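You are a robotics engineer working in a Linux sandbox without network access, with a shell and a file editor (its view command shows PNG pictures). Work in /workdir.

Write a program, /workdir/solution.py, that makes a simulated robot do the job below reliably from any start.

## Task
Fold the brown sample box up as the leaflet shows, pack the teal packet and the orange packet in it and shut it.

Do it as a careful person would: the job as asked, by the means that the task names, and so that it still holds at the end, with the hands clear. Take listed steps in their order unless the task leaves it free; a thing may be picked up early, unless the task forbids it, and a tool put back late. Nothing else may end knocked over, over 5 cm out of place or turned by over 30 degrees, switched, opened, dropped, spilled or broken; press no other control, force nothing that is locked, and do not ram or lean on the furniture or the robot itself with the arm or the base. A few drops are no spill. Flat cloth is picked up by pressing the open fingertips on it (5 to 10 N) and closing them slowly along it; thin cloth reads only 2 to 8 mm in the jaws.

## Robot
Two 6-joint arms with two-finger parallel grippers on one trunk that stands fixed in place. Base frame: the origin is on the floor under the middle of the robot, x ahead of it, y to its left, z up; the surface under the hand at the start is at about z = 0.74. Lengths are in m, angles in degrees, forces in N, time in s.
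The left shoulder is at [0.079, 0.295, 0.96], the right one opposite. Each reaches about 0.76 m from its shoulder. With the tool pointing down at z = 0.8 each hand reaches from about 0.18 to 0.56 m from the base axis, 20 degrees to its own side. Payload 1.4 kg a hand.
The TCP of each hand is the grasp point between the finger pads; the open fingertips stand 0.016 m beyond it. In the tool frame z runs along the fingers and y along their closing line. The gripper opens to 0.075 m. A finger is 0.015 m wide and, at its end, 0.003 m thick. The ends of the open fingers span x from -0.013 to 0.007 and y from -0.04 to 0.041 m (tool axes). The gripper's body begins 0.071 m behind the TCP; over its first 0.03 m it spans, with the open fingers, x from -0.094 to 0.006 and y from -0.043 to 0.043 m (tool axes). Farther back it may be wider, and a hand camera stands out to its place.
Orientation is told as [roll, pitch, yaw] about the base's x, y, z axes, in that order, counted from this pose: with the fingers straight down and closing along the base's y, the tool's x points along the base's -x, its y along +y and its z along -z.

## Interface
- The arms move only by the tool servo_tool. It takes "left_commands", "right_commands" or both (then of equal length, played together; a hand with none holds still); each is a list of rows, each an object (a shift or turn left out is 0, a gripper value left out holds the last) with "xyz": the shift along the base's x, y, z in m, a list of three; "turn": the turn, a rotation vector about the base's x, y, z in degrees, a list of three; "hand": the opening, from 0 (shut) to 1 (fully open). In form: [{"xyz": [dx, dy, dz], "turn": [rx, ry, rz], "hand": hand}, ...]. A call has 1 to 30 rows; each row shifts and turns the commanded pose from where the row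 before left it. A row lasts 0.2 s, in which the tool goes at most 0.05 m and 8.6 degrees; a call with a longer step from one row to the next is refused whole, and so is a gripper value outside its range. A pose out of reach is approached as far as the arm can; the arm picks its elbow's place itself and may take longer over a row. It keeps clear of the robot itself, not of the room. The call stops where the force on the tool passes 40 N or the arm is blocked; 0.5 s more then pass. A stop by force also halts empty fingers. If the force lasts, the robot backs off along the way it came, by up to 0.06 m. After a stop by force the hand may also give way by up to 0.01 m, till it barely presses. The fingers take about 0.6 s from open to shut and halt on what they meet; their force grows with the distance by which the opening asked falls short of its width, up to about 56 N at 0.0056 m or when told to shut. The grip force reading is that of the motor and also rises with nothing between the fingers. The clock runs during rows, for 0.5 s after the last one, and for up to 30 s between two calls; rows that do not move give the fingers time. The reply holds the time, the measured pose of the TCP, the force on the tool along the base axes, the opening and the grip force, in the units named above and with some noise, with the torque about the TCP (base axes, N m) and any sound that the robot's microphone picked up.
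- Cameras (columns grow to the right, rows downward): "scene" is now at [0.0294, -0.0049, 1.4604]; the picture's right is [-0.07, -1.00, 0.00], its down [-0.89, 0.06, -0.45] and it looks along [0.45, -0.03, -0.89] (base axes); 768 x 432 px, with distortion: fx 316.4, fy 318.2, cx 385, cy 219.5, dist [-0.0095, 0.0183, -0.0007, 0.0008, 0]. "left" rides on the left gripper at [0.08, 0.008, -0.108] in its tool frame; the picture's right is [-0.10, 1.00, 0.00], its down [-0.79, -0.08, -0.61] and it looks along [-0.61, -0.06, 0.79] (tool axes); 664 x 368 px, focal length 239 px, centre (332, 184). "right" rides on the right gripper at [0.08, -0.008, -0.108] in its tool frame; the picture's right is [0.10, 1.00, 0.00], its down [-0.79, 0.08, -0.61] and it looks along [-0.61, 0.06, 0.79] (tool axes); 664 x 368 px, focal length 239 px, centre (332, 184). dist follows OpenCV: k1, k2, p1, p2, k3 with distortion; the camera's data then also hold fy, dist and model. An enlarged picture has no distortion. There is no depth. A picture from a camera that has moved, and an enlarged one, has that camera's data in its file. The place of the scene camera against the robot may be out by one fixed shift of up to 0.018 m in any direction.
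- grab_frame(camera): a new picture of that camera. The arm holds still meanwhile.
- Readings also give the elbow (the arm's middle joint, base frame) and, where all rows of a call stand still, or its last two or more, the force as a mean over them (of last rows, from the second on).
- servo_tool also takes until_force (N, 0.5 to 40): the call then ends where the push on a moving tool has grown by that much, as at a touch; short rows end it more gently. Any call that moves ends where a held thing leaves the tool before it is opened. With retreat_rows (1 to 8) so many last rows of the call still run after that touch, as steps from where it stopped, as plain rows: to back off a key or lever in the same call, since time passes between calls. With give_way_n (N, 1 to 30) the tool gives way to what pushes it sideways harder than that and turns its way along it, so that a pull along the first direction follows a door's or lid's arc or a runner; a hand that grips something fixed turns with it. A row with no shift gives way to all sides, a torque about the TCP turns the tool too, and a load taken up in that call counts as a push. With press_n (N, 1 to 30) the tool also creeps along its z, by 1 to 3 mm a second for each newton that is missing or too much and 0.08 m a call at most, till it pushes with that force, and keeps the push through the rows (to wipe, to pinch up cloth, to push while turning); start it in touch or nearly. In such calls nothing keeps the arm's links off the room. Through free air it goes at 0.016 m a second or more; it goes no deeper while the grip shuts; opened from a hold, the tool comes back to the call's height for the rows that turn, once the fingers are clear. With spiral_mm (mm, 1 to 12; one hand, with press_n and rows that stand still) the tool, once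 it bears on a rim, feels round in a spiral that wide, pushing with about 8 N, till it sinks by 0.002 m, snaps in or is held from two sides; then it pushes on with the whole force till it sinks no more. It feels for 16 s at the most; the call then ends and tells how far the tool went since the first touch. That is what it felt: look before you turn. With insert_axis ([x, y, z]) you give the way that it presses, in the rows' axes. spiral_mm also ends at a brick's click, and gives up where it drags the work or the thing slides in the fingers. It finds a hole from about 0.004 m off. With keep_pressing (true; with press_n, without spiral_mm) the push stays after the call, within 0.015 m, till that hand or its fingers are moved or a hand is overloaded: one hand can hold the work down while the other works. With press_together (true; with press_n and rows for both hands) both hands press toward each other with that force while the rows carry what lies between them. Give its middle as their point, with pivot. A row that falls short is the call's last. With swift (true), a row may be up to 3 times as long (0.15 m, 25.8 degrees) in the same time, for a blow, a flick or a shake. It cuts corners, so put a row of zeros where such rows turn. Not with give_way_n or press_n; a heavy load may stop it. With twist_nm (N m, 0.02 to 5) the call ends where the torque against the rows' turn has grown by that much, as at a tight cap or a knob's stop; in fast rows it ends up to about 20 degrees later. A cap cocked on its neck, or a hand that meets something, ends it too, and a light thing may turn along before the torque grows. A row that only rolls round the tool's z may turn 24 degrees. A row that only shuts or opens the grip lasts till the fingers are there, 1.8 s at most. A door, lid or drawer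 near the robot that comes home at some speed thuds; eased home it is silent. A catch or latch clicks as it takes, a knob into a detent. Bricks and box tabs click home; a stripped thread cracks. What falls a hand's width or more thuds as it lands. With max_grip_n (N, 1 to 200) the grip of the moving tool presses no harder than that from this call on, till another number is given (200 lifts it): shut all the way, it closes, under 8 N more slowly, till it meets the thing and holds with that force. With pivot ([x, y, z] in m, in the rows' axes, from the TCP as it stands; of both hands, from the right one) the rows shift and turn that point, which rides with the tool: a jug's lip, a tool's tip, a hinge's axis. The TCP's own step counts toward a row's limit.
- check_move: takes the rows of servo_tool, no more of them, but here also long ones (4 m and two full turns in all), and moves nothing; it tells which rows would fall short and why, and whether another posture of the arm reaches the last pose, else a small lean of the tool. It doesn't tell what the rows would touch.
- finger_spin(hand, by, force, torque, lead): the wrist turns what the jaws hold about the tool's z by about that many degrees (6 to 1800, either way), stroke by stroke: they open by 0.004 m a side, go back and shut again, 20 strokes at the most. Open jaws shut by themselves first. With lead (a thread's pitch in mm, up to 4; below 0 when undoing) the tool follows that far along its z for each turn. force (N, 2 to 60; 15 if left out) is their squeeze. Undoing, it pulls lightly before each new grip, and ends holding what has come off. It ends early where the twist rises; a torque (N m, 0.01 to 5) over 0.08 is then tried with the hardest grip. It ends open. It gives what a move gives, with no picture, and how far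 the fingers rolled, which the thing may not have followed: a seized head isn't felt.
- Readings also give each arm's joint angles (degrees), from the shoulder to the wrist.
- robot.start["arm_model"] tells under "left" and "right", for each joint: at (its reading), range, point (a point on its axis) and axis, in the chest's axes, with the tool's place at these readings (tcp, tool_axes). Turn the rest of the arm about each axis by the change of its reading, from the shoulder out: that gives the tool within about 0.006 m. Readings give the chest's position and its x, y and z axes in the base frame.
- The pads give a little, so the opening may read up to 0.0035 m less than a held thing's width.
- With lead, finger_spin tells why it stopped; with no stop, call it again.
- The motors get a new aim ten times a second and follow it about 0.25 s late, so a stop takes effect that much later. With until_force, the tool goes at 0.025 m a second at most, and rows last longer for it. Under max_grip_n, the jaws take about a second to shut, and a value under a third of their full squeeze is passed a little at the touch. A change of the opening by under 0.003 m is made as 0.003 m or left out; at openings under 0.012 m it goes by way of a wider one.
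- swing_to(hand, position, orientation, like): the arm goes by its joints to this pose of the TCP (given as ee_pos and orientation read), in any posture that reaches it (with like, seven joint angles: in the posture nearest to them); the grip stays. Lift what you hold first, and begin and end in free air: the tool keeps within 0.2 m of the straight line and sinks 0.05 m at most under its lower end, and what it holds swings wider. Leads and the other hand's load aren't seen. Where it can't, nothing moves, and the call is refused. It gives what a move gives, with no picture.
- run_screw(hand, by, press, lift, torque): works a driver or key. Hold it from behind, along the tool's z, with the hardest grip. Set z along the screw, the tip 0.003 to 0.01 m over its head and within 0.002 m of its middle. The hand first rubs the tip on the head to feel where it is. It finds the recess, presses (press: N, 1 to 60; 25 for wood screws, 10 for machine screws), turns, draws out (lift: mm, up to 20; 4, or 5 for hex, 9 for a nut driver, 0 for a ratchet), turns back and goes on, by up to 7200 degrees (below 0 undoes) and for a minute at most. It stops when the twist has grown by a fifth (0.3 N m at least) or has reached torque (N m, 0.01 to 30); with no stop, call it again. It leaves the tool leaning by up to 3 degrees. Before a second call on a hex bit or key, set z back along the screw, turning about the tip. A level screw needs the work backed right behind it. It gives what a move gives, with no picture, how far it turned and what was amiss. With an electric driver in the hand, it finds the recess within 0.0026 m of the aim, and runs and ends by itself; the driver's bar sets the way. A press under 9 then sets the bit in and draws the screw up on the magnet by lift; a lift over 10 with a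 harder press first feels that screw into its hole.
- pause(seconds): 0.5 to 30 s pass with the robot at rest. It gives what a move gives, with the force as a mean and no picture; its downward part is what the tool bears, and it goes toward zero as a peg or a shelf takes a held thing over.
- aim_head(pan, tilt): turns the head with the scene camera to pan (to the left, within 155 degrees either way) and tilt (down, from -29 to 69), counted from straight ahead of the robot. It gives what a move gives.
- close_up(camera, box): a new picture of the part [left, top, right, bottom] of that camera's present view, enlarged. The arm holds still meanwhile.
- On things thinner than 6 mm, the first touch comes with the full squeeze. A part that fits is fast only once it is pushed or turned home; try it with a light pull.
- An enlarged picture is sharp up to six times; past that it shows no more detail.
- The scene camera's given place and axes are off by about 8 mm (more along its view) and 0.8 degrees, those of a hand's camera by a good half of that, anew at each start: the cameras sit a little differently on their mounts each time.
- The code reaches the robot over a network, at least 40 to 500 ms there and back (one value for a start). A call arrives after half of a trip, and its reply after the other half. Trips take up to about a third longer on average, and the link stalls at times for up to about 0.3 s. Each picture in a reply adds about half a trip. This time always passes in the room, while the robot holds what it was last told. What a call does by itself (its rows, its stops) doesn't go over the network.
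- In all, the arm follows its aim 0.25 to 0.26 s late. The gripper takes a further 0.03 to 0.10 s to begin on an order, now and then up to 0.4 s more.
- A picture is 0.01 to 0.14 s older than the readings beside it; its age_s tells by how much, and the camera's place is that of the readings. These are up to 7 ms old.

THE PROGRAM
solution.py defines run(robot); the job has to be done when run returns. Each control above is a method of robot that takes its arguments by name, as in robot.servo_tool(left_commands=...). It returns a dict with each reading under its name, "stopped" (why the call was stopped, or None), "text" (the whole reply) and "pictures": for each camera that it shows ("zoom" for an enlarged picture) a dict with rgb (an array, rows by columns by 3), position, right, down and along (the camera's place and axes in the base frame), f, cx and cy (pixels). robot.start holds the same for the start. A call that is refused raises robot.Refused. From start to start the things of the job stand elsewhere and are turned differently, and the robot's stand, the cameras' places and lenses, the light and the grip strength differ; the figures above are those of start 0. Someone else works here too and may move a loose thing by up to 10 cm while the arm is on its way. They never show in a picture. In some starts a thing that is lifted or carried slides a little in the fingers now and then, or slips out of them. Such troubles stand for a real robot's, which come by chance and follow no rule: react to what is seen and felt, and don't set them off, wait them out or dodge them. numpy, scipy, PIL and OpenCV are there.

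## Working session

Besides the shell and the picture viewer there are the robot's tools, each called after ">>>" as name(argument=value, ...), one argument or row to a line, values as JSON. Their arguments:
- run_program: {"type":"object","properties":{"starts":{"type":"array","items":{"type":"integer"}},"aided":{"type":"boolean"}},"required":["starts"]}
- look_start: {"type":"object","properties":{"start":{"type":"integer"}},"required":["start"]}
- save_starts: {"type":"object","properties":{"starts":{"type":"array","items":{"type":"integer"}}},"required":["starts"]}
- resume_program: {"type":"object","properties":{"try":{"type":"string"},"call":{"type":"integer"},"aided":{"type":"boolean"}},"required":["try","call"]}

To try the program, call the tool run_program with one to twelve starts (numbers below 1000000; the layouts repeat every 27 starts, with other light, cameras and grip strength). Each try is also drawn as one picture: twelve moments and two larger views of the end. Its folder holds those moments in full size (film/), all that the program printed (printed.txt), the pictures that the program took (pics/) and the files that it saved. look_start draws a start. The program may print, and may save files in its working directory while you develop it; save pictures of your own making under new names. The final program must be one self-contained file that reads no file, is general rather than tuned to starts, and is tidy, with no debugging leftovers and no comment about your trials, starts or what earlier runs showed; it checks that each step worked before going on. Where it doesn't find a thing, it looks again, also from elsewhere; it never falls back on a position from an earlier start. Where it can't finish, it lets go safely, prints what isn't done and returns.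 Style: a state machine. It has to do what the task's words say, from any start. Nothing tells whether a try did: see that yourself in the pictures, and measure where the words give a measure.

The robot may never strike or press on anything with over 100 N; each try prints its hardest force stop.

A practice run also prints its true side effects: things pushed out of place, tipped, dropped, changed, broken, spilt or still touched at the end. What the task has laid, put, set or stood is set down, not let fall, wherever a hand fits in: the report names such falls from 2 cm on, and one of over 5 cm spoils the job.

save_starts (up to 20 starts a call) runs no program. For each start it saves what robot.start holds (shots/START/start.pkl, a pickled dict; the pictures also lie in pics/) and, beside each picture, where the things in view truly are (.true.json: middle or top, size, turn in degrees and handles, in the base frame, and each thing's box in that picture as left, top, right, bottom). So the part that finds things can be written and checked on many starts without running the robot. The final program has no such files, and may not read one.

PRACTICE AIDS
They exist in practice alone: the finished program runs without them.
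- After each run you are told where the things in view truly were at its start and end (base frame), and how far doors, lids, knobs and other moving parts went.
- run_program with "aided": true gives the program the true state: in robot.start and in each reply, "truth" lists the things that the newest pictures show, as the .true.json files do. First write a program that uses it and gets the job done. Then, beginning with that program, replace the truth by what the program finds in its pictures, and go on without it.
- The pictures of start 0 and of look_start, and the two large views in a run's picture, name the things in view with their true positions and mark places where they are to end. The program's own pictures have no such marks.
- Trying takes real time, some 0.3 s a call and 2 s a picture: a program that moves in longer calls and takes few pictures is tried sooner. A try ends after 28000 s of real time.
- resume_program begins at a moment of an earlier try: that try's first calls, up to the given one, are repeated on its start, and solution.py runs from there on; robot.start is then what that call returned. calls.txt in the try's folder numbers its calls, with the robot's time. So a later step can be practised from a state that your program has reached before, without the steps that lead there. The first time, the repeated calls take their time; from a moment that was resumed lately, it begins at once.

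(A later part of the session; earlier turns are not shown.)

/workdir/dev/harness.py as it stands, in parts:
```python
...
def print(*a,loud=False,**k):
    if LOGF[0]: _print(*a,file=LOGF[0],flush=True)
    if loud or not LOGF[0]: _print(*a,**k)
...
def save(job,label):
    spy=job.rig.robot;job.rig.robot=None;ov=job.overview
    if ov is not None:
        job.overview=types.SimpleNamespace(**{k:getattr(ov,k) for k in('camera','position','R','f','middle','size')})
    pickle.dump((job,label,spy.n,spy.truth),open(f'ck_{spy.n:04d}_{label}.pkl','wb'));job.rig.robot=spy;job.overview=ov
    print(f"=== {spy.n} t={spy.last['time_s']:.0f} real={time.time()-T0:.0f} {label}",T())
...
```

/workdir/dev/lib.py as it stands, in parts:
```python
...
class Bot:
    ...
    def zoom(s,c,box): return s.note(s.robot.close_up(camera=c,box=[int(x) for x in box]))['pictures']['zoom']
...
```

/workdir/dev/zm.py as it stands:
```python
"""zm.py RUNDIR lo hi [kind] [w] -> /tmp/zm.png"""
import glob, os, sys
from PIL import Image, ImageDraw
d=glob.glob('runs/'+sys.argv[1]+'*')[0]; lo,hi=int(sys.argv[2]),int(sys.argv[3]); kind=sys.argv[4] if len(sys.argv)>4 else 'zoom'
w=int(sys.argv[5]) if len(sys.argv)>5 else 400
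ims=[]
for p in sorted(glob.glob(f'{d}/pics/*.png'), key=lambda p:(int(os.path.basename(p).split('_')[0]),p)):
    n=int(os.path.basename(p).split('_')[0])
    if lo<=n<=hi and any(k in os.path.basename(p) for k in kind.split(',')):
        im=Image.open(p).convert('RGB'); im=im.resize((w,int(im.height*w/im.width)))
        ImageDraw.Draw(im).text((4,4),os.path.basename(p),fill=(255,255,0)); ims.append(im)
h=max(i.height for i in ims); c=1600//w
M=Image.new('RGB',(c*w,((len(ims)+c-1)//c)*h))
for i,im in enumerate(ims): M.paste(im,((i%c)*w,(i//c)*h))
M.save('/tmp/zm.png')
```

```bash
cd /workdir && sed -n 195,206p runs/099_start161/calls.txt; cat src/f_rig.py src/g_plan.py
```

```text
195 427.9 s servo_tool
196 432.8 s servo_tool
197 432.9 s close_up
198 433.0 s grab_frame
199 433.1 s grab_frame
200 436.1 s servo_tool
201 438.7 s servo_tool
202 438.7 s close_up
203 438.8 s grab_frame
204 438.9 s grab_frame
205 440.2 s servo_tool
206 440.9 s servo_tool


# ---------------------------------------------------------------- keeping clear

TRUNK = np.array([[x, y, z] for x in (-0.1, 0.145) for y in (-0.36, 0.36) for z in (0.86, 0.9)])
TRUNK_FRONT = 0.165
ROOMY = 0.02
ELBOW_ROOM = 0.012
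NOTHING = np.zeros((0, 3))


class Obstacles:
    """The table, the robot's trunk, a cloud of points on the things and one on the other arm."""

    def __init__(self, corner, points=NOTHING, rival=NOTHING):
        self.corner, self.points, self.rival = corner, points, rival

    def plus(self, *clouds):
        return Obstacles(self.corner, np.vstack([self.points, *clouds]), self.rival)

    def beside(self, arm, postures, opening):
        """With that arm in each of these postures."""
        bodies = [body for joints in postures for body in arm.bodies(joints, opening)]
        return Obstacles(self.corner, self.points, np.vstack([self.rival, *bodies]))

    def above_table(self, points):
        return np.max([points[:, 2] - TABLE, self.corner[0] - points[:, 0], self.corner[1] - points[:, 1]], axis=0)

    def gaps(self, arm, joints, opening, filled=False):
        """How far the fingers, and the rest of the arm, keep clear."""
        pose, links = arm.pose_of(joints), arm.links(joints)
        skin = hand_skin(pose, opening)
        fixed = np.minimum(self.above_table(skin), skin[:, 0] - TRUNK_FRONT)
        count = 2 * len(FINGER_SKIN)
        beyond = np.minimum(self.above_table(links), (links - TRUNK[-1])[:, ::2].max(1)) - LINK_RADII
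        found = [(fixed[:count].min(), min(fixed[count:].min(), beyond.min()))]
        for points, room in ((self.points, 0.0), (self.rival, ELBOW_ROOM)):
            fingers, body = hand_gaps(pose, opening, points, filled)
            found.append((fingers - room, min(body, (cdist(points, links) - LINK_RADII).min(initial=1.0)) - room))
        return np.min(found, axis=0)

    def gap(self, arm, joints, opening):
        return min(self.gaps(arm, joints, opening, filled=True))


def route(arm, goal, obstacles, opening):
    """A path of joints from where the arm is to the goal that keeps clear of the obstacles."""
    ends = [(arm.pose_of(q), obstacles.gap(arm, q, opening)) for q in (arm.wanted, goal)]
    rng = np.random.default_rng(0)

    def clear(joints, care):
        pose = arm.pose_of(joints)
        near_ends = [gap - 2 * MM + care * 0.15 * max(0.0, pose.apart(end)[0] - 0.01) for end, gap in ends]
        return obstacles.gap(arm, joints, opening) > min(care * ROOMY, *near_ends)

    def above(pose, joints, daring):
        lifted = arm.joints_for(pose.back(rng.uniform(0, 0.08)) + UP * rng.uniform(0, 0.14)
                                + rng.normal(0, 0.08 * daring, 3))
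        if spare(lifted) < 2:
            lifted = joints - [0, rng.uniform(4, 25), 0, 0, 0, 0]
        return bounded(lifted + rng.normal(0, 8 * daring, 6))

    found = []
    for attempt in range(1500):
        stations = [arm.wanted, goal]
        if attempt:
            stations[1:1] = [above(pose, q, min(1.0, attempt / 200)) for (pose, _), q in zip(ends, stations)]
        if attempt > 30 and attempt % 2:
            stations.insert(2, bounded((stations[1] + stations[2]) / 2 + rng.normal([0, -20, 0, 0, 0, 0], 15)))
        path = np.vstack([steps(a, b, 1.5)[1:] for a, b in zip(stations, stations[1:])])
        if all(clear(q, np.interp(attempt, [400, 1200], [1.0, 0.4])) for q in rng.permutation(path)):
            found.append(path)
        if found and (not attempt or attempt > 400 or len(found) == 3):
            break
    if not found:
        raise Trouble(f"no free way for the {arm.name} arm")
    return min(found, key=len)


# ---------------------------------------------------------------- driving the robot

STILL = {"xyz": [0, 0, 0], "turn": [0, 0, 0]}
GREATEST_LEAD = 0.11
SHORT_ROW = re.compile(r"(left|right) hand out of reach.*?row (\d+).*?short by ([\d.]+) m and ([\d.]+) degrees")


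class Rig:
    """The robot with its two arms and three cameras, in true coordinates."""

    def __init__(self, robot):
        self.robot = robot
        self.left, self.right = self.arms = Arm("left", robot.start), Arm("right", robot.start)
        self.head_mount = Pose()
        self.greys = {}
        self.clicks = 0

    def other(self, arm):
        return self.left if arm is self.right else self.right

    def call(self, name, **arguments):
        try:
            reply = getattr(self.robot, name)(**arguments)
        except self.robot.Refused as refusal:
            raise Trouble(f"{name} was refused: {refusal}") from None
        if "left_ee_pos" in reply:
            for arm in self.arms:
                arm.take(reply)
        self.clicks += sum(line.count("click") for line in reply["text"].splitlines() if line.startswith("heard"))
        return reply

    def play(self, rows, **options):
        """Run each arm's rows together."""
        patience = 10
        while any(rows.values()):
            count = min(30, max(map(len, rows.values())))
            reply = self.call("servo_tool", **options,
                              **{arm.name + "_commands": (own + [STILL] * count)[:count] for arm, own in rows.items()})
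            if reply["stopped"]:
                rows = self.after_stop(rows, reply["stopped"], patience)
            elif "out of reach" in reply["text"]:
                rows = self.after_shortfall(rows, reply["text"], patience)
            else:
                rows = {arm: own[count:] for arm, own in rows.items()}
                continue
            patience -= 1

    def after_stop(self, rows, why, patience):
        """The rows that go on, if all that happened is that card which was only being pushed left the fingers."""
        left = re.search(r"row (\d+) \((\w+) hand\): the held thing left", why)
        if left and patience and not getattr(self, left[2]).holds:
            return {arm: arm.rows_back(rows.get(arm, [])[int(left[1]) - 1:]) for arm in self.arms}
        for arm in self.arms:
            if arm in rows:
                arm.forget_aim()
            else:
                self.call("servo_tool", **{arm.name + "_commands": arm.rows_back([])})
        raise Trouble(f"a move was cut short ({why})")

    def after_shortfall(self, rows, text, patience):
        """The rows that go on, if a row was only just out of reach."""
        shorts = SHORT_ROW.findall(text)
        done = min((int(row) for _, row, _, _ in shorts), default=30)
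        rows, slight = {arm: own[done:] for arm, own in rows.items()}, bool(shorts and patience)
        for name, _, distance, angle in shorts:
            arm = getattr(self, name)
            arm.fall_short(rows.get(arm, []), float(distance), float(angle))
            slight &= float(distance) < 0.012 and float(angle) < 6
        if slight:
            return rows
        for arm, rest in rows.items():
            arm.aim, arm.wanted = arm.aim_before(rest), arm.joints
        raise Shortfall("a move led out of reach")

    def drive(self, paths, pace=1.0, openings=None):
        """Lead each arm along its path of joints, all ending together; pace 1 is about 0.15 m a second."""
        paths = {arm: np.vstack([arm.wanted, path]) for arm, path in paths.items()}
        lengths = {}
        for arm, path in paths.items():
            poses = [arm.pose_of(q) for q in path]
            strides = np.array([a.apart(b) for a, b in zip(poses, poses[1:])]) / [0.03, 6.0]
            strides = np.maximum(strides.max(1), np.abs(np.diff(path, axis=0)).max(1) / 7)
            lengths[arm] = np.cumsum([0, *(strides + 1e-6)])
        count = math.ceil(max(length[-1] for length in lengths.values()) / pace)
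        rows = {}
        for arm, path in paths.items():
            marks = np.linspace(0, lengths[arm][-1], count + 1)[1:]
            stations = np.column_stack([np.interp(marks, lengths[arm], joint) for joint in path.T])
            rows[arm] = [row for q in stations for row in arm.rows_to(q)]
            if openings and openings.get(arm, arm.opening) != arm.opening:
                widths = steps(arm.opening, openings[arm], 6 * MM)
                for row, width in zip(np.linspace(0, len(rows[arm]) - 1, len(widths)).astype(int), widths):
                    rows[arm][row]["hand"] = width / WIDE
                arm.opening = openings[arm]
        self.play(rows)

    def follow(self, arm, poses, pace=0.5):
        """Lead the tool in straight lines through the poses."""
        self.drive({arm: arm.path_through(poses)}, pace)

    def together(self, keys, pace=0.25):
        """Lead each tool straight to its pose and opening."""
        self.drive({arm: arm.path_through([pose]) for arm, (pose, _) in keys.items()}, pace,
                   {arm: opening for arm, (_, opening) in keys.items()})

    def settle(self, arm, within=1.0 * MM):
        """Take out what the arm, in free air, has fallen short of its goal."""
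        before = np.inf
        for tolerance in [within] * 4 + [within + 2 * MM] * 4:
            distance, angle = arm.pose.apart(arm.goal)
            miss = max(distance, angle / 700)
            if miss < tolerance:
                break
            arm.learn_lag(free=miss < 0.8 * before)
            before = miss
            self.play({arm: arm.rows_to(arm.wanted)})

    def insist(self, arm, poses, ways=np.eye(3), most=0.03, within=2.5 * MM, lead=np.zeros(3)):
        """Get through the poses against what resists in these directions; returns the lead that the aim then has."""
        ways = np.array(ways)
        for pose in poses:
            for _ in range(4):
                self.drive({arm: arm.path_through([pose + lead], most + 0.015)}, 0.3)
                short, before = ways @ (pose.p - arm.pose.p) @ ways, lead
                lead = capped(lead + capped(1.2 * short, 0.012), most)
                if np.linalg.norm(short) < within or np.linalg.norm(lead - before) < 2 * MM:
                    break
        return before

    def bear_down(self, arm, force):
        """Press straight down with fingertips that touch, aiming each joint ahead by what it gives under that force."""
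        turns, give = arm.yielding(arm.joints)
        with suppress(Shortfall):
            self.drive({arm: [bounded(arm.joints - min(force, GREATEST_LEAD / give) * turns)]}, 0.15)

    def grip(self, arm, opening, **options):
        arm.opening, arm.holds = opening, False
        self.play({arm: [{**STILL, "hand": opening / WIDE}, STILL]}, **options)

    def hold(self, arm, force, width, tolerance):
        """Shut the fingers; tells whether they now hold something of that width."""
        self.grip(arm, 0.0, max_grip_n=force)
        arm.holds = abs(arm.width - width) < tolerance
        return arm.holds

    def squeeze(self, arm, opening, force):
        """Close the fingers on something that gives, till they have come to rest."""
        self.grip(arm, opening, max_grip_n=force)
        for _ in range(6):
            before = arm.width
            self.wait(1)
            if before - arm.width < 0.3 * MM:
                break

    def wait(self, seconds):
        for part in np.diff(steps(0, seconds, 30)):
            self.call("pause", seconds=float(part))

    def swing(self, arm, joints):
        pose = arm.chain(joints)[3]
        orientation = Rotation.from_matrix(pose.R @ np.diag([-1.0, 1.0, -1.0])).as_euler("xyz", degrees=True)
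        self.call("swing_to", hand=arm.name, position=pose.p.tolist(), orientation=orientation.tolist())
        arm.aim, arm.wanted, arm.way = pose, joints, np.zeros(6)

    def view(self, camera, box=None):
        """A new picture with its camera put in its true place."""
        if box is None:
            picture = self.call("grab_frame", camera=camera)["pictures"][camera]
        else:
            picture = self.call("close_up", camera=camera, box=[int(v) for v in box])["pictures"]["zoom"]
        view = View(picture, self.greys.get(camera, (0.0, 0.05)))
        self.greys.setdefault(camera, view.grey)
        view.arm = next((arm for arm in self.arms if arm.name == camera), None)
        view.given = view.arm.read.inverse() @ view.camera if view.arm else view.camera
        view.joints = view.arm.joints if view.arm else None
        view.place(self.camera_of(view))
        if view.arm:
            view.play = view.arm.play_of(view.position)
        own = len(FINGER) * 2 + 1
        view.hide_behind([TRUNK] + [body for arm in self.arms
                                    for body in arm.bodies(arm.joints, arm.width)[:own if arm is view.arm else None]])
        return view

    def camera_of(self, view):
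        if view.arm is None:
            return view.given @ self.head_mount
        return view.arm.pose_of(view.joints) @ view.given @ view.arm.mount


class Calibration:
    """Finds the errors of the joints' readings and of the cameras' mounts from views of the blank lying still."""

    ARM_DOUBT = [1.0, 2.0, 2.0, 3.0, 3.0, 3.0] + [0.004] * 3 + [0.01] * 3
    DOUBT = np.array(2 * ARM_DOUBT + [0.009] * 3 + [0.012] * 3 + [0.05, 0.05, 10.0])
    SLACK = np.diag([0.7 * MM] * 3 + [0.003] * 3) ** 2

    def __init__(self, rig, carton):
        self.rig, self.first, self.carton = rig, carton, carton
        self.state = np.zeros(len(self.DOUBT))
        self.sightings = {}
        self.put(self.state)

    def put(self, state):
        values = state * self.DOUBT
        for arm, own in zip(self.rig.arms, (values[:12], values[12:24])):
            arm.errors, arm.mount = own[:6], Pose(own[6:9], twist(own[9:]))
        self.rig.head_mount = Pose(values[24:27], twist(values[27:30]))
        return Pose(self.first.pose.p + [*values[30:32], 0], turn(UP, values[32]) @ self.first.pose.R)

    def misfit(self, state):
        blank, misses = self.put(state), []
        for view, (camera, seen, weight) in self.sightings.items():
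            expected = camera @ self.rig.camera_of(view).inverse() @ blank
            miss = weight @ np.concatenate([expected.p - seen.p, cv2.Rodrigues(expected.R @ seen.R.T)[0][:, 0]])
            misses.append(miss / (1 + miss @ miss / 40) ** 0.35)
        return np.concatenate([state, *misses])

    def sight(self, view, reaches):
        """Fit the blank in one view; tells whether it was found there."""
        view.place(self.rig.camera_of(view))
        fit = max((Fit(self.carton, [view], {"shift": 0.02, "turn": 5}, r) for r in (reaches, (4, 3, 2, 1.5, 1.5))),
                  key=lambda fit: fit.match)
        self.sightings.pop(view, None)
        if fit.match > 0.2 and fit.count > 25:
            weight = np.linalg.cholesky(np.linalg.inv(fit.covariance[:6, :6] + self.SLACK)).T
            self.sightings[view] = view.camera, fit.carton.pose, weight
        return view in self.sightings

    def solve(self):
        self.state = least_squares(self.misfit, self.state, method="lm", xtol=1e-4, ftol=1e-5).x
        self.carton = Carton(self.put(self.state))


# ---------------------------------------------------------------- choosing grips

PINCHED = 3 * MM
AJAR = 34 * MM
RUN_UP = 0.045
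HOVER = 12
FEASIBLE = 0.15


class Pinch:
    """The fingers on both faces of a panel, with their tips out (mm) from its crease and along it from its middle.

    They point at the crease but for the lean (degrees); flip tells which way round the hand is.
    """

    def __init__(self, arm, name, out, along, lean, flip):
        panel = PANELS[name]
        self.arm, self.name = arm, name
        pointing = panel.axis * math.sin(math.radians(lean)) - panel.outward * math.cos(math.radians(lean))
        self.local = tips_at(panel.pivot + (panel.outward * out + panel.axis * along) * MM, axes(pointing, flip * UP))

    def on(self, carton):
        return carton.frames[self.name] @ self.local

    def entry(self, standing, first):
        """The pose for the first carton, shifted so that the panel, as it stands, lies midway between the fingers."""
        pose = self.on(first)
        return pose + pose.R[:, 1] * (pose.R[:, 1] @ (self.on(standing).p - pose.p))

    def sweep(self, standing, plan):
        """The joints by which the arm takes this pinch and leads the carton through the plan."""
        poses = [self.entry(standing, plan[0]).back(RUN_UP)] + [self.on(carton) for carton in through(plan, 25)]
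        return [joints for joints in map(self.arm.joints_for, poses) if joints is not None]

    def clear_of(self, carton):
        """The points of the carton that these fingers must not touch."""
        flat = [n for n in carried_by(self.name) if n == self.name or abs(carton.angles[n]) < 12]
        return carton.dots([n for n in NAMES if n not in flat])


def pinches(arm, name, outs, alongs, leans):
    return [Pinch(arm, name, *choice) for choice in itertools.product(outs, alongs, leans, (1, -1))]


class Stroke:
    """A way for the fingertips over a thing.

    Each key holds their x, y and z (mm) in its frame, their tilt about its x (degrees) and their opening (mm).
    """

    def __init__(self, arm, keys, R):
        self.arm, self.keys, self.R = arm, keys, R

    def on(self, frame):
        return [(frame @ tips_at(np.array([x, y, z]) * MM, turn(ACROSS, tilt) @ self.R), opening * MM)
                for x, y, z, tilt, opening in self.keys]

    def sweep(self, frame):
        return [self.arm.joints_for(pose) for pose, _ in self.on(frame)[::1 + len(self.keys) // 8]]

    def rate(self, frame, obstacles, floor=0.0):
        return ease(self.arm, [(pose, opening, obstacles) for pose, opening in self.on(frame)], floor)


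class Press(Stroke):
    """A stroke that ends in a hard push straight down, for which the arm has to be stiff."""

    def rate(self, frame, obstacles, floor=0.0):
        score = super().rate(frame, obstacles, floor)
        if score > floor:
            score = min(score, (9 - self.arm.yielding(self.sweep(frame)[-1])[1] / MM) / 4)
        return score


def strokes(arms, keys, leans=(0, -15, 15, -30, 30)):
    """The stroke with the fingers closing along the thing's y: by each hand, either way round, leaning sideways."""
    return [Stroke(arm, keys, turn(ALONG, lean) @ axes(-UP, flip * ALONG))
            for lean in leans for arm in arms for flip in (1, -1)]


def downward(leans):
    """Tool axes all round that lean so many degrees from straight down."""
    return [turn(toward(way), lean) @ axes(-UP, toward(spin))
            for lean in leans for way in range(0, 360 if lean else 1, 45) for spin in range(0, 360, 45)]


def pins(arms, spots, leans=(0, 15, 28)):
    """The ways down onto one of the spots (mm) with shut fingers, and up again."""
    return [Stroke(arm, [(x, y, z + HOVER, 0, 0), (x, y, z + 30, 0, 0)], R)
            for R in downward(leans) for arm in arms for x, y, z in spots]


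def ease(arm, stages, floor=-9.0):
    """How safely (1 or more is ample, 0 is at a limit) the arm passes stages of pose, opening and obstacles.

    The rating is given up once it falls under the floor.
    """
    score, path = 2.0, []
    for pose, _, _ in stages:
        path.append(arm.joints_for(pose))
        score = min(score, spare(path[-1]) / 8)
        if score <= floor:
            return score
    for joints, (_, opening, obstacles) in zip(path, stages):
        fingers, body = obstacles.gaps(arm, joints, opening)
        score = min(score, (fingers - HALF) / 0.004, (body - HALF) / 0.012, arm.trust(joints))
        if score <= floor:
            break
    return score


def easiest(options, rate, enough=1.2):
    """The first option rated as enough, or else the best one, with its rating."""
    best, top = None, -1.0
    for option in options:
        score = rate(option, top)
        if score > top:
            best, top = option, score
            if top >= enough:
                break
    return best, top


def feasible(rated, purpose):
    """The option, provided that its rating will do."""
    option, score = rated
    if score < FEASIBLE:
        raise Trouble(f"there is no way to {purpose}")
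    return option


def best_pinch(options, cartons, obstacles, standing=None, enough=1.2):
    """The easiest pinch that leads the carton through these states, after being taken on the standing one."""
    cartons = through(cartons, 9)
    checked = [*cartons[-1:0:-3], cartons[0]]
    during = [obstacles.plus(options[0].clear_of(carton)) for carton in checked]
    before = standing and obstacles.plus(standing.dots())
    released = cartons[-1].bent({options[0].name: min(cartons[-1].angles[options[0].name], 100)})

    def rate(pinch, floor):
        score = min(2.0, 0.5 + spare(pinch.arm.joints_for(pinch.on(released).back(RUN_UP))) / 8)
        for carton in checked + cartons:
            score = min(score, spare(pinch.arm.joints_for(pinch.on(carton))) / 8)
            if score <= floor:
                return score
        stages = [(pinch.on(carton), PINCHED, rest) for carton, rest in zip(checked, during)]
        if standing:
            entry = pinch.entry(standing, cartons[0])
            stages += [(entry.back(way), AJAR, before) for way in (0, RUN_UP / 2, RUN_UP)]
        return min(score, ease(pinch.arm, stages, floor))

    return easiest(options, rate, enough)


def best_stroke(options, frame, obstacles, enough=1.2):
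    return easiest(options, lambda stroke, floor: stroke.rate(frame, obstacles, floor), enough)


def best_helper(helps, arm, postures, opening, frame, around):
    """The easiest stroke for the other hand while this arm is in these postures."""
    options = [stroke for stroke in helps if stroke.arm is not arm]
    return best_stroke(options, frame, around.beside(arm, postures, opening))


def best_team(leads, helps, frame, around, spared=(NOTHING, NOTHING), also=lambda lead: 2.0):
    """The easiest two strokes for the two hands at once, each clear of its own points, and their rating."""
    helpers = {}

    def rate(stroke, floor):
        score = stroke.rate(frame, around.plus(spared[0]), floor)
        if score > max(floor, 0.0):
            helpers[stroke], room = best_helper(helps, stroke.arm, stroke.sweep(frame), stroke.keys[0][4] * MM,
                                                frame, around.plus(spared[1]))
            score = min(score, room)
        return min(score, also(stroke)) if score > max(floor, 0.0) else score

    lead, score = easiest(leads, rate, 0.9)
    return (lead, helpers.get(lead)), score
```

```bash
cd /workdir && cat > dev/probe.py <<'EOF'
def run(robot):
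    s = robot.start
    for h in ("left", "right"):
        print(h, s.get(h + "_ee_pos"), s.get(h + "_orientation"), s.get(h + "_contact_force"), s.get(h + "_gripper_width"), s.get(h + "_joint angles"))
    r = robot.grab_frame(camera="scene")
    seen = {}
    for rr in (r, robot.close_up(camera="scene", box=[330, 120, 560, 330]), robot.grab_frame(camera="right"), robot.grab_frame(camera="left")):
        for o in rr.get("truth", []):
            if "box" in o["name"]:
                seen[o["name"][17:]] = (o.get("centre"), o.get("yaw"), o.get("tilt")) if "now" not in o else o["now"]
    print(seen)
EOF
cp dev/probe.py solution.py
```

```text
(no output)
```

>>> resume_program(
  try="099_start161",
  call=212,
  aided=true,
)

```text
start 161: the program ran to its end; ended at 447 s after 4 calls; force stops 0; side effects: sample box right back ear is still touched; picture: runs/100_start161/film.png
truly, at the start (base frame, m): brown sample box middle [0.472, -0.08, 0.741], turned 84.0 degrees; teal packet middle [0.3, 0.198, 0.749], turned 8.0 degrees; brown sample box inside top [0.471, -0.08, 0.743], turned 84.0 degrees; orange packet middle [0.539, 0.164, 0.749], turned -137.0 degrees; spool of white cord middle [0.45, 0.31, 0.763], turned 180.0 degrees; brown sample box right back ear middle [0.398, 0.024, 0.741], turned to 0.0 degrees (shut 90.0, open 0.0); brown sample box right lid wing middle [0.313, 0.022, 0.741], turned to 0.0 degrees (shut 90.0, open 0.0); brown sample box right side middle [0.483, 0.015, 0.741], turned to -0.0 degrees (shut 90.0, open 0.0); brown sample box lid middle [0.307, -0.062, 0.741], turned to -0.0 degrees (shut 90.0, open 0.0); brown sample box back wall middle [0.387, -0.071, 0.741], turned to -0.0 degrees (shut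 90.0, open 0.0); brown sample box lid flap middle [0.232, -0.054, 0.741], turned to 0.0 degrees (shut 90.0, open 0.0); brown sample box right front ear middle [0.569, 0.005, 0.741], turned to -0.0 degrees (shut 90.0, open 0.0); brown sample box left lid wing middle [0.295, -0.146, 0.741], turned to 0.0 degrees (shut 90.0, open 0.0); brown sample box front wall middle [0.557, -0.089, 0.741], turned to -0.0 degrees (shut 90.0, open 0.0); brown sample box left back ear middle [0.377, -0.166, 0.741], turned to 0.0 degrees (shut 90.0, open 0.0); brown sample box wall top middle [0.585, -0.092, 0.741], turned to -0.0 degrees (shut 90.0, open 0.0)
truly, at the end (base frame, m): brown sample box middle [0.421, -0.093, 0.742], turned -101.0 degrees; teal packet middle [0.3, 0.198, 0.749], turned 8.0 degrees; brown sample box inside top [0.423, -0.093, 0.743], turned -101.0 degrees; orange packet middle [0.539, 0.164, 0.749], turned -137.0 degrees; brown sample box right back ear middle [0.491, -0.18, 0.765], turned to -1.0 degrees (shut 90.0, open 0.0); brown sample box right lid wing middle [0.571, -0.208, 0.742], turned to 0.4 degrees (shut 90.0, open 0.0); brown sample box back wall middle [0.505, -0.109, 0.742], turned to 0.3 degrees (shut 90.0, open 0.0); brown sample box lid middle [0.584, -0.124, 0.742], turned to 0.0 degrees (shut 90.0, open 0.0); brown sample box right side middle [0.407, -0.163, 0.766], turned to 89.3 degrees (shut 90.0, open 0.0); brown sample box left back ear middle [0.519, -0.027, 0.765], turned to -22.9 degrees (shut 90.0, open 0.0); brown sample box lid flap middle [0.659, -0.139, 0.742], turned to 0.0 degrees (shut 90.0, open 0.0); brown sample box left lid wing middle [0.603, -0.042, 0.742], turned to 0.3 degrees (shut 90.0, open 0.0); brown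 sample box left side middle [0.435, -0.021, 0.766], turned to 86.3 degrees (shut 90.0, open 0.0); brown sample box right front ear middle [0.322, -0.147, 0.766], turned to -1.3 degrees (shut 90.0, open 0.0); brown sample box front wall middle [0.337, -0.076, 0.742], turned to 0.3 degrees (shut 90.0, open 0.0); brown sample box wall top middle [0.31, -0.071, 0.743], turned to -0.0 degrees (shut 90.0, open 0.0)
truly, parts that move: brown sample box right back ear turns from 90 (shut) to 0 (open) degrees: 0 at the start, -14.2 to 1 on the way, -1 at the end; brown sample box right lid wing turns from 90 (shut) to 0 (open) degrees: 0 at the start, 0 to 0.4 on the way, 0.4 at the end; brown sample box right side turns from 90 (shut) to 0 (open) degrees: -0 at the start, -0 to 143.1 on the way, 89.3 at the end; brown sample box lid turns from 90 (shut) to 0 (open) degrees: -0 at the start, -0.1 to 0.3 on the way, 0 at the end; brown sample box back wall turns from 90 (shut) to 0 (open) degrees: -0 at the start, -0.5 to 1 on the way, 0.3 at the end; brown sample box lid flap turns from 90 (shut) to 0 (open) degrees: 0 at the start, 0 to 0 on the way, 0 at the end; brown sample box right front ear turns from 90 (shut) to 0 (open) degrees: -0 at the start, -13.9 to 1.2 on the way, -1.3 at the end; brown sample box left lid wing turns from 90 (shut) to 0 (open) degrees: 0 at the start, 0 to 0.3 on the way, 0.3 at the end
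left [0.2535, 0.501, 0.9785] [0.1, -2.1, 40.1] [0.2, 0.1, 0.4] 0.0751 [-45.3, 9.1, 0.0, 94.7, 74.1, 89.9, -5.2]
right [0.5094, -0.1824, 0.7774] [-1.1, 1.3, -15.5] [7.8, 1.7, 0.8] 0.002 [12.3, 66.6, 0.0, 48.2, 66.8, 90.4, 27.8]
{'': ([0.421, -0.093, 0.742], -101.0, 0), 'inside': (None, -101.0, None), 'right back ear': -1.0, 'right lid wing': 0.4, 'back wall': 0.3, 'lid': 0.0, 'right side': 89.3, 'left back ear': -22.9, 'lid flap': 0.0, 'left lid wing': 0.3, 'left side': 86.3, 'right front ear': -1.3, 'front wall': 0.3, 'wall top': -0.0}
```

>>> resume_program(
  try="099_start161",
  call=213,
  aided=true,
)

```text
start 161: the program ran to its end; ended at 454 s after 4 calls; force stops 0; side effects: sample box right back ear is still touched; picture: runs/101_start161/film.png
truly, at the start (base frame, m): brown sample box middle [0.472, -0.08, 0.741], turned 84.0 degrees; teal packet middle [0.3, 0.198, 0.749], turned 8.0 degrees; brown sample box inside top [0.471, -0.08, 0.743], turned 84.0 degrees; orange packet middle [0.539, 0.164, 0.749], turned -137.0 degrees; spool of white cord middle [0.45, 0.31, 0.763], turned 180.0 degrees; brown sample box right back ear middle [0.398, 0.024, 0.741], turned to 0.0 degrees (shut 90.0, open 0.0); brown sample box right lid wing middle [0.313, 0.022, 0.741], turned to 0.0 degrees (shut 90.0, open 0.0); brown sample box right side middle [0.483, 0.015, 0.741], turned to -0.0 degrees (shut 90.0, open 0.0); brown sample box lid middle [0.307, -0.062, 0.741], turned to -0.0 degrees (shut 90.0, open 0.0); brown sample box back wall middle [0.387, -0.071, 0.741], turned to -0.0 degrees (shut 90.0, open 0.0); brown sample box lid flap middle [0.232, -0.054, 0.741], turned to 0.0 degrees (shut 90.0, open 0.0); brown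 sample box right front ear middle [0.569, 0.005, 0.741], turned to -0.0 degrees (shut 90.0, open 0.0); brown sample box left lid wing middle [0.295, -0.146, 0.741], turned to 0.0 degrees (shut 90.0, open 0.0); brown sample box front wall middle [0.557, -0.089, 0.741], turned to -0.0 degrees (shut 90.0, open 0.0); brown sample box left back ear middle [0.377, -0.166, 0.741], turned to 0.0 degrees (shut 90.0, open 0.0); brown sample box wall top middle [0.585, -0.092, 0.741], turned to -0.0 degrees (shut 90.0, open 0.0)
truly, at the end (base frame, m): brown sample box middle [0.415, -0.092, 0.744], turned -101.0 degrees; teal packet middle [0.3, 0.198, 0.749], turned 8.0 degrees; brown sample box inside top [0.416, -0.092, 0.746], turned -101.0 degrees; orange packet middle [0.539, 0.164, 0.749], turned -137.0 degrees; brown sample box right back ear middle [0.46, -0.146, 0.77], turned to 93.6 degrees (shut 90.0, open 0.0); brown sample box back wall middle [0.499, -0.109, 0.748], turned to -0.6 degrees (shut 90.0, open 0.0); brown sample box right side middle [0.4, -0.161, 0.768], turned to 90.9 degrees (shut 90.0, open 0.0); brown sample box left back ear middle [0.512, -0.026, 0.771], turned to -22.9 degrees (shut 90.0, open 0.0); brown sample box left side middle [0.428, -0.02, 0.768], turned to 86.3 degrees (shut 90.0, open 0.0); brown sample box lid middle [0.578, -0.125, 0.751], turned to 0.0 degrees (shut 90.0, open 0.0); brown sample box right lid wing middle [0.564, -0.208, 0.751], turned to 0.4 degrees (shut 90.0, open 0.0); brown sample box front wall middle [0.331, -0.075, 0.742], turned to 2.5 degrees (shut 90.0, open 0.0); brown sample box right front ear middle [0.314, -0.145, 0.764], turned to -1.3 degrees (shut 90.0, open 0.0); brown sample box left lid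 wing middle [0.597, -0.043, 0.751], turned to 0.3 degrees (shut 90.0, open 0.0); brown sample box wall top middle [0.304, -0.069, 0.741], turned to 0.1 degrees (shut 90.0, open 0.0); brown sample box left front ear middle [0.347, 0.008, 0.764], turned to -22.6 degrees (shut 90.0, open 0.0)
truly, parts that move: brown sample box right back ear turns from 90 (shut) to 0 (open) degrees: 0 at the start, -1 to 93.6 on the way, 93.6 at the end; brown sample box right lid wing turns from 90 (shut) to 0 (open) degrees: 0 at the start, 0 to 0.4 on the way, 0.4 at the end; brown sample box right side turns from 90 (shut) to 0 (open) degrees: -0 at the start, -0 to 90.9 on the way, 90.9 at the end; brown sample box lid turns from 90 (shut) to 0 (open) degrees: -0 at the start, -0 to -0 on the way, 0 at the end; brown sample box back wall turns from 90 (shut) to 0 (open) degrees: -0 at the start, -0.6 to 0.3 on the way, -0.6 at the end; brown sample box lid flap turns from 90 (shut) to 0 (open) degrees: 0 at the start, 0 to 0 on the way, 0 at the end; brown sample box right front ear turns from 90 (shut) to 0 (open) degrees: -0 at the start, -1.3 to -0 on the way, -1.3 at the end; brown sample box left lid wing turns from 90 (shut) to 0 (open) degrees: 0 at the start, 0 to 0.3 on the way, 0.3 at the end
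left [0.2535, 0.501, 0.9786] [0.1, -2.1, 40.1] [0.2, 0.1, 0.5] 0.0751 [-45.3, 9.1, 0.0, 94.7, 74.1, 89.9, -5.2]
right [0.4603, -0.1298, 0.7823] [-3.5, 1.2, 78.5] [-0.2, -0.9, 3.0] 0.0023 [28.7, 50.7, 0.0, 77.9, 49.5, 93.1, -50.0]
{'': ([0.415, -0.092, 0.744], -101.0, 3), 'inside': (None, -101.0, None), 'right back ear': 93.6, 'back wall': -0.6, 'right side': 90.9, 'left back ear': -22.9, 'left side': 86.3, 'lid': 0.0, 'right lid wing': 0.4, 'front wall': 2.5, 'right front ear': -1.3, 'left lid wing': 0.3, 'wall top': 0.1, 'left front ear': -22.6}
```

>>> resume_program(
  try="099_start161",
  call=214,
  aided=false,
)

```text
start 161: the program ran to its end; ended at 458 s after 4 calls; force stops 0; side effects: sample box right back ear is still touched; picture: runs/102_start161/film.png
truly, at the start (base frame, m): brown sample box middle [0.472, -0.08, 0.741], turned 84.0 degrees; teal packet middle [0.3, 0.198, 0.749], turned 8.0 degrees; brown sample box inside top [0.471, -0.08, 0.743], turned 84.0 degrees; orange packet middle [0.539, 0.164, 0.749], turned -137.0 degrees; spool of white cord middle [0.45, 0.31, 0.763], turned 180.0 degrees; brown sample box right back ear middle [0.398, 0.024, 0.741], turned to 0.0 degrees (shut 90.0, open 0.0); brown sample box right lid wing middle [0.313, 0.022, 0.741], turned to 0.0 degrees (shut 90.0, open 0.0); brown sample box right side middle [0.483, 0.015, 0.741], turned to -0.0 degrees (shut 90.0, open 0.0); brown sample box lid middle [0.307, -0.062, 0.741], turned to -0.0 degrees (shut 90.0, open 0.0); brown sample box back wall middle [0.387, -0.071, 0.741], turned to -0.0 degrees (shut 90.0, open 0.0); brown sample box lid flap middle [0.232, -0.054, 0.741], turned to 0.0 degrees (shut 90.0,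 open 0.0); brown sample box right front ear middle [0.569, 0.005, 0.741], turned to -0.0 degrees (shut 90.0, open 0.0); brown sample box left lid wing middle [0.295, -0.146, 0.741], turned to 0.0 degrees (shut 90.0, open 0.0); brown sample box front wall middle [0.557, -0.089, 0.741], turned to -0.0 degrees (shut 90.0, open 0.0); brown sample box left back ear middle [0.377, -0.166, 0.741], turned to 0.0 degrees (shut 90.0, open 0.0); brown sample box wall top middle [0.585, -0.092, 0.741], turned to -0.0 degrees (shut 90.0, open 0.0)
truly, at the end (base frame, m): brown sample box middle [0.413, -0.089, 0.745], turned -100.0 degrees; teal packet middle [0.3, 0.198, 0.749], turned 8.0 degrees; brown sample box inside top [0.415, -0.089, 0.746], turned -100.0 degrees; orange packet middle [0.539, 0.164, 0.749], turned -137.0 degrees; brown sample box right back ear middle [0.436, -0.153, 0.77], turned to 152.7 degrees (shut 90.0, open 0.0); brown sample box right side middle [0.4, -0.159, 0.769], turned to 90.1 degrees (shut 90.0, open 0.0); brown sample box back wall middle [0.498, -0.104, 0.749], turned to -0.6 degrees (shut 90.0, open 0.0); brown sample box right front ear middle [0.314, -0.144, 0.764], turned to -1.2 degrees (shut 90.0, open 0.0); brown sample box front wall middle [0.329, -0.074, 0.742], turned to 2.5 degrees (shut 90.0, open 0.0); brown sample box left side middle [0.425, -0.017, 0.769], turned to 86.3 degrees (shut 90.0, open 0.0); brown sample box wall top middle [0.302, -0.069, 0.742], turned to 1.6 degrees (shut 90.0, open 0.0); brown sample box left back ear middle [0.509, -0.021, 0.772], turned to -22.9 degrees (shut 90.0, open 0.0); brown sample box lid middle [0.577, -0.118, 0.752], turned to 0.0 degrees (shut 90.0, open 0.0); brown sample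 box inner wall middle [0.275, -0.064, 0.742], turned to 0.0 degrees (shut 90.0, open 0.0); brown sample box left front ear middle [0.343, 0.009, 0.764], turned to -22.6 degrees (shut 90.0, open 0.0); brown sample box left lid wing middle [0.594, -0.035, 0.752], turned to 0.3 degrees (shut 90.0, open 0.0)
truly, parts that move: brown sample box right back ear turns from 90 (shut) to 0 (open) degrees: 0 at the start, -1 to 152.7 on the way, 152.7 at the end; brown sample box right lid wing turns from 90 (shut) to 0 (open) degrees: 0 at the start, 0 to 0.4 on the way, 0.4 at the end; brown sample box right side turns from 90 (shut) to 0 (open) degrees: -0 at the start, -0 to 90.9 on the way, 90.1 at the end; brown sample box lid turns from 90 (shut) to 0 (open) degrees: -0 at the start, -0 to -0 on the way, 0 at the end; brown sample box back wall turns from 90 (shut) to 0 (open) degrees: -0 at the start, -0.6 to 0.3 on the way, -0.6 at the end; brown sample box lid flap turns from 90 (shut) to 0 (open) degrees: 0 at the start, 0 to 0 on the way, 0 at the end; brown sample box right front ear turns from 90 (shut) to 0 (open) degrees: -0 at the start, -1.3 to -0 on the way, -1.2 at the end; brown sample box left lid wing turns from 90 (shut) to 0 (open) degrees: 0 at the start, 0 to 0.3 on the way, 0.3 at the end
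left [0.2535, 0.501, 0.9786] [0.1, -2.1, 40.1] [0.2, 0.1, 0.5] 0.0751 [-45.3, 9.1, 0.0, 94.7, 74.1, 89.9, -5.2]
right [0.4209, -0.148, 0.7803] [-0.9, 4.0, 138.7] [4.4, 3.0, 4.9] 0.0022 [30.4, 34.7, 0.0, 108.4, 34.7, 93.5, -108.4]
{}
```

```bash
cd /workdir && cp solution_v8.py solution.py && ls runs/099_start129/pics | grep zoom.png | sort -n | tail -40 | tr '\n' ' '; python3 dev/zm.py 099_start129 1000 1130
```

```text
956_zoom.png 1006_zoom.png 1015_zoom.png 1020_zoom.png 1025_zoom.png 1030_zoom.png 1035_zoom.png 1050_zoom.png 1051_zoom.png 1054_zoom.png 1062_zoom.png 1063_zoom.png 1066_zoom.png 1074_zoom.png 1075_zoom.png 1078_zoom.png 1086_zoom.png 1087_zoom.png 1090_zoom.png 1098_zoom.png 1099_zoom.png 1102_zoom.png 1110_zoom.png 1111_zoom.png 1114_zoom.png 1122_zoom.png 1123_zoom.png 1126_zoom.png 1134_zoom.png 1135_zoom.png 1138_zoom.png 1146_zoom.png 1147_zoom.png 1150_zoom.png 1158_zoom.png 1159_zoom.png 1162_zoom.png 1170_zoom.png 1171_zoom.png 1174_zoom.png 
```

View /tmp/zm.png

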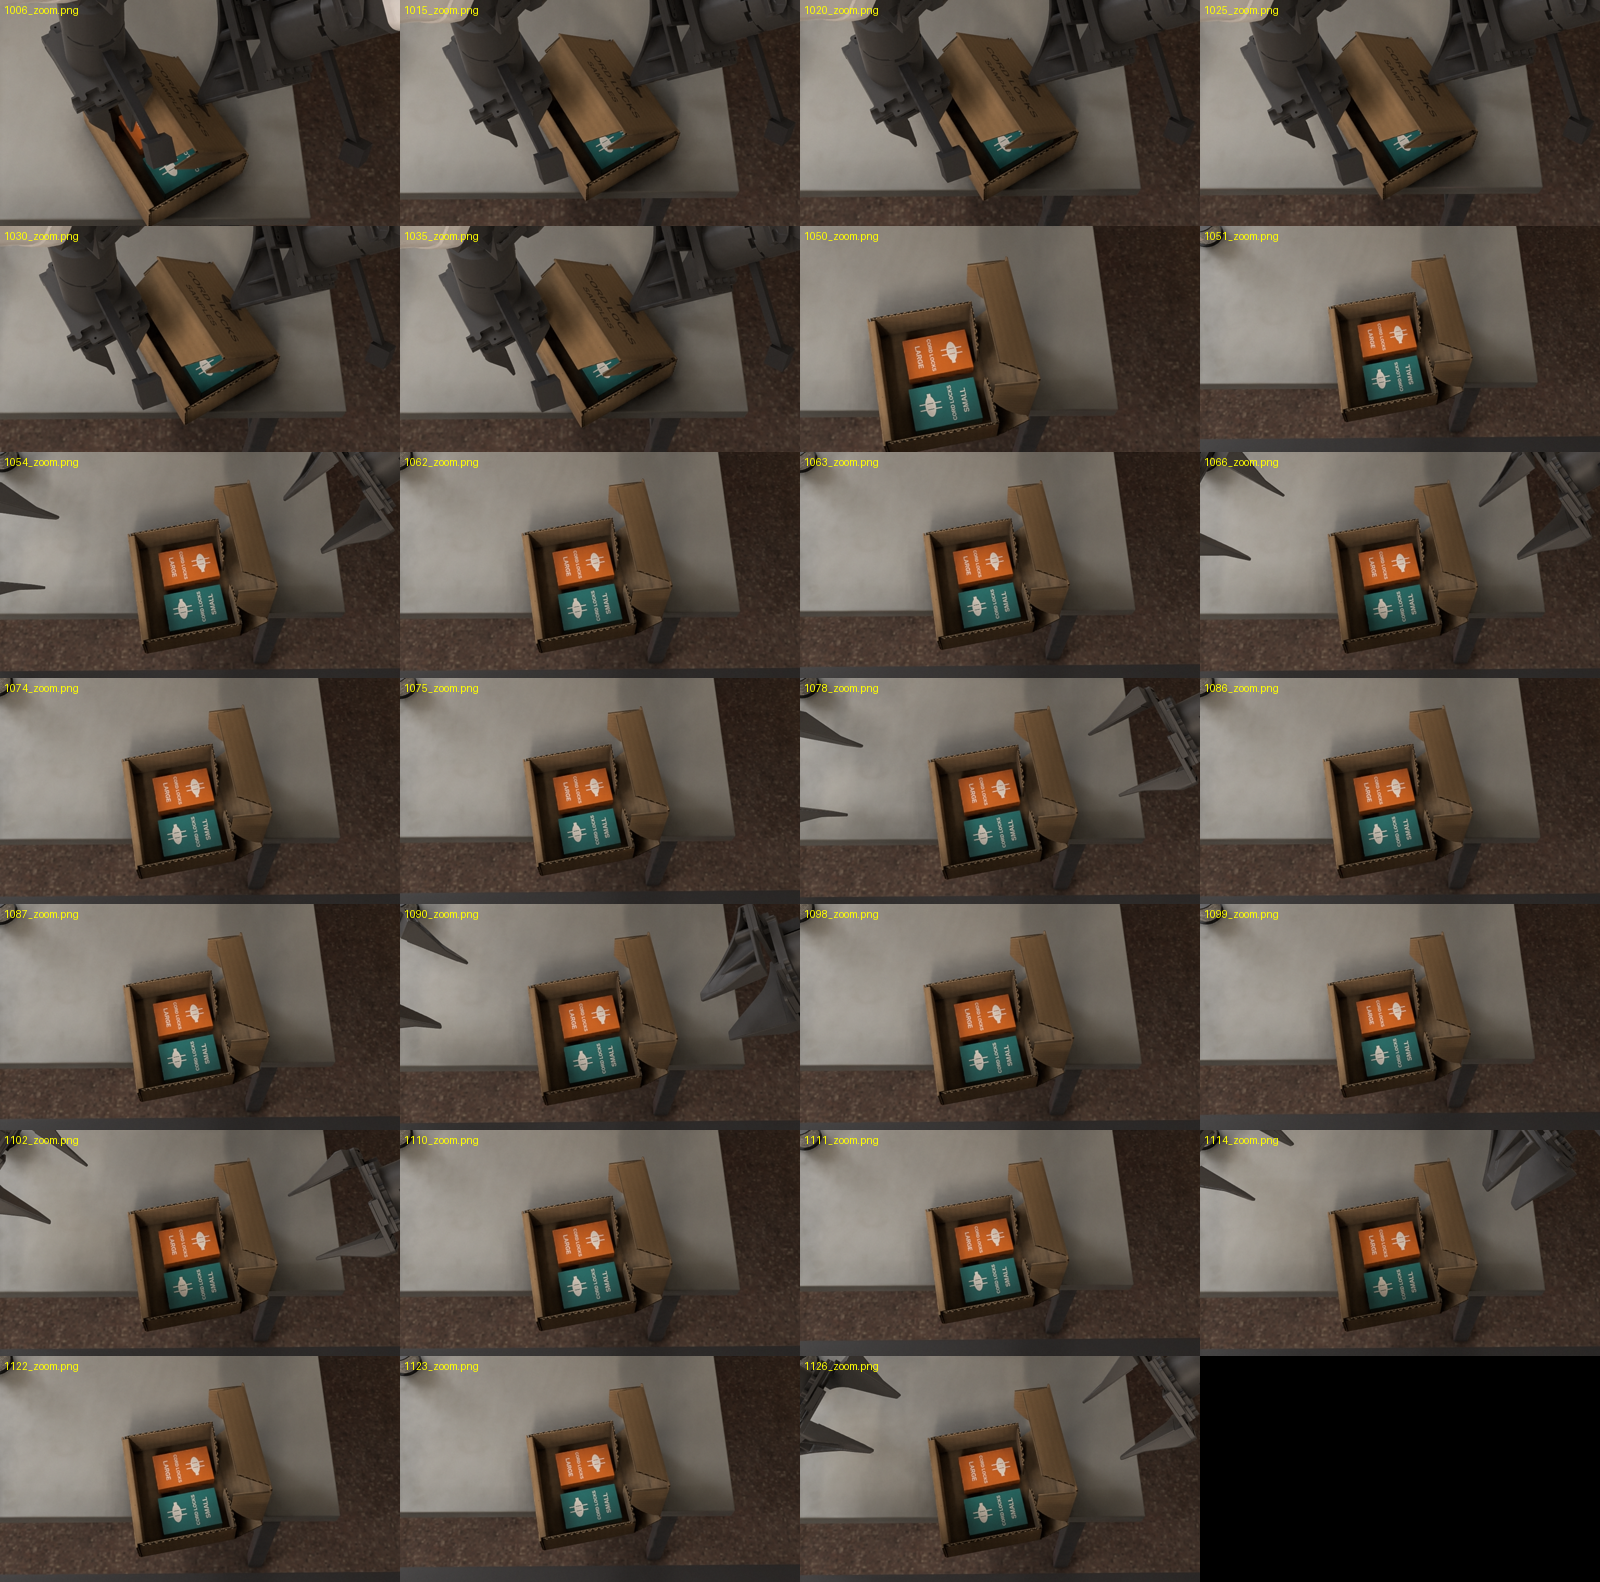

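```bash
cd /workdir && python3 - <<'EOF'
from PIL import Image, ImageDraw
import glob,os
d='runs/099_start129/pics/'
print(sorted([int(os.path.basename(p).split('_')[0]) for p in glob.glob(d+'*zoom.png')])[-60:-36])
names=['952_zoom','956_zoom','1006_zoom','1035_zoom','957_left','958_right','1007_left','1008_right','1036_left','1037_right','1054_zoom','1056_right']
ims=[]
for n in names:
    if not os.path.exists(d+n+'.png'): print('no',n); continue
    im=Image.open(d+n+'.png').convert('RGB'); im=im.resize((533,int(im.height*533/im.width)))
    ImageDraw.Draw(im).text((4,4),n,fill=(255,255,0)); ims.append(im)
M=Image.new('RGB',(1600,4*300))
for i,im in enumerate(ims): M.paste(im,((i%3)*533,(i//3)*300))
M.save('/tmp/zm.png')
EOF
awk '$1>=880 && $1<=985' runs/099_start129/calls.txt | awk '{printf "%s:%s:%s ", $1,$2,substr($4,1,5)}'
```

```text
[758, 763, 778, 783, 801, 807, 824, 830, 833, 845, 848, 851, 865, 883, 901, 906, 909, 930, 946, 951, 956, 1006, 1015, 1020]
no 952_zoom
880:1640.2:servo 881:1641.8:servo 882:1642.7:servo 883:1643.6:servo 884:1644.4:servo 885:1645.4:servo 886:1648.5:servo 887:1650.1:servo 888:1652.6:servo 889:1652.7:close 890:1653.0:grab_ 891:1653.2:grab_ 892:1660.3:servo 893:1661.2:servo 894:1661.4:close 895:1662.5:servo 896:1666.5:servo 897:1673.2:servo 898:1673.3:close 899:1673.6:grab_ 900:1673.8:grab_ 901:1675.4:servo 902:1676.3:servo 903:1677.2:servo 904:1678.0:servo 905:1678.9:servo 906:1681.2:servo 907:1683.4:servo 908:1685.3:servo 909:1686.1:servo 910:1687.0:servo 911:1688.7:servo 912:1689.5:servo 913:1690.4:servo 914:1691.2:servo 915:1692.1:servo 916:1693.0:servo 917:1693.8:servo 918:1694.7:servo 919:1695.5:servo 920:1697.8:servo 921:1698.7:servo 922:1699.5:servo 923:1700.4:servo 924:1701.2:servo 925:1702.2:servo 926:1703.1:servo 927:1703.9:servo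 928:1704.8:servo 929:1735.4:pause 930:1766.1:pause 931:1767.7:servo 932:1768.6:servo 933:1769.5:servo 934:1770.3:servo 935:1771.2:servo 936:1772.0:servo 937:1772.9:servo 938:1773.8:servo 939:1774.6:servo 940:1781.3:servo 941:1786.7:servo 942:1787.5:servo 943:1788.4:servo 944:1789.2:servo 945:1790.1:servo 946:1791.0:servo 947:1791.1:close 948:1791.4:grab_ 949:1791.6:grab_ 950:1796.3:servo 951:1798.7:servo 952:1799.7:servo 953:1800.5:servo 954:1801.4:servo 955:1802.3:servo 956:1802.4:close 957:1802.7:grab_ 958:1802.9:grab_ 959:1805.5:servo 960:1806.6:servo 961:1806.7:close 962:1807.0:grab_ 963:1807.2:grab_ 964:1809.9:servo 965:1810.7:servo 966:1810.9:close 967:1811.1:grab_ 968:1811.4:grab_ 969:1813.9:servo 970:1814.8:servo 971:1814.9:close 972:1815.2:grab_ 973:1815.4:grab_ 974:1817.9:servo 975:1818.7:servo 976:1818.9:close 977:1819.1:grab_ 978:1819.4:grab_ 979:1821.8:servo 980:1823.5:servo 981:1824.5:servo 982:1826.0:servo 983:1827.3:servo 984:1828.5:servo 985:1830.0:servo 
```

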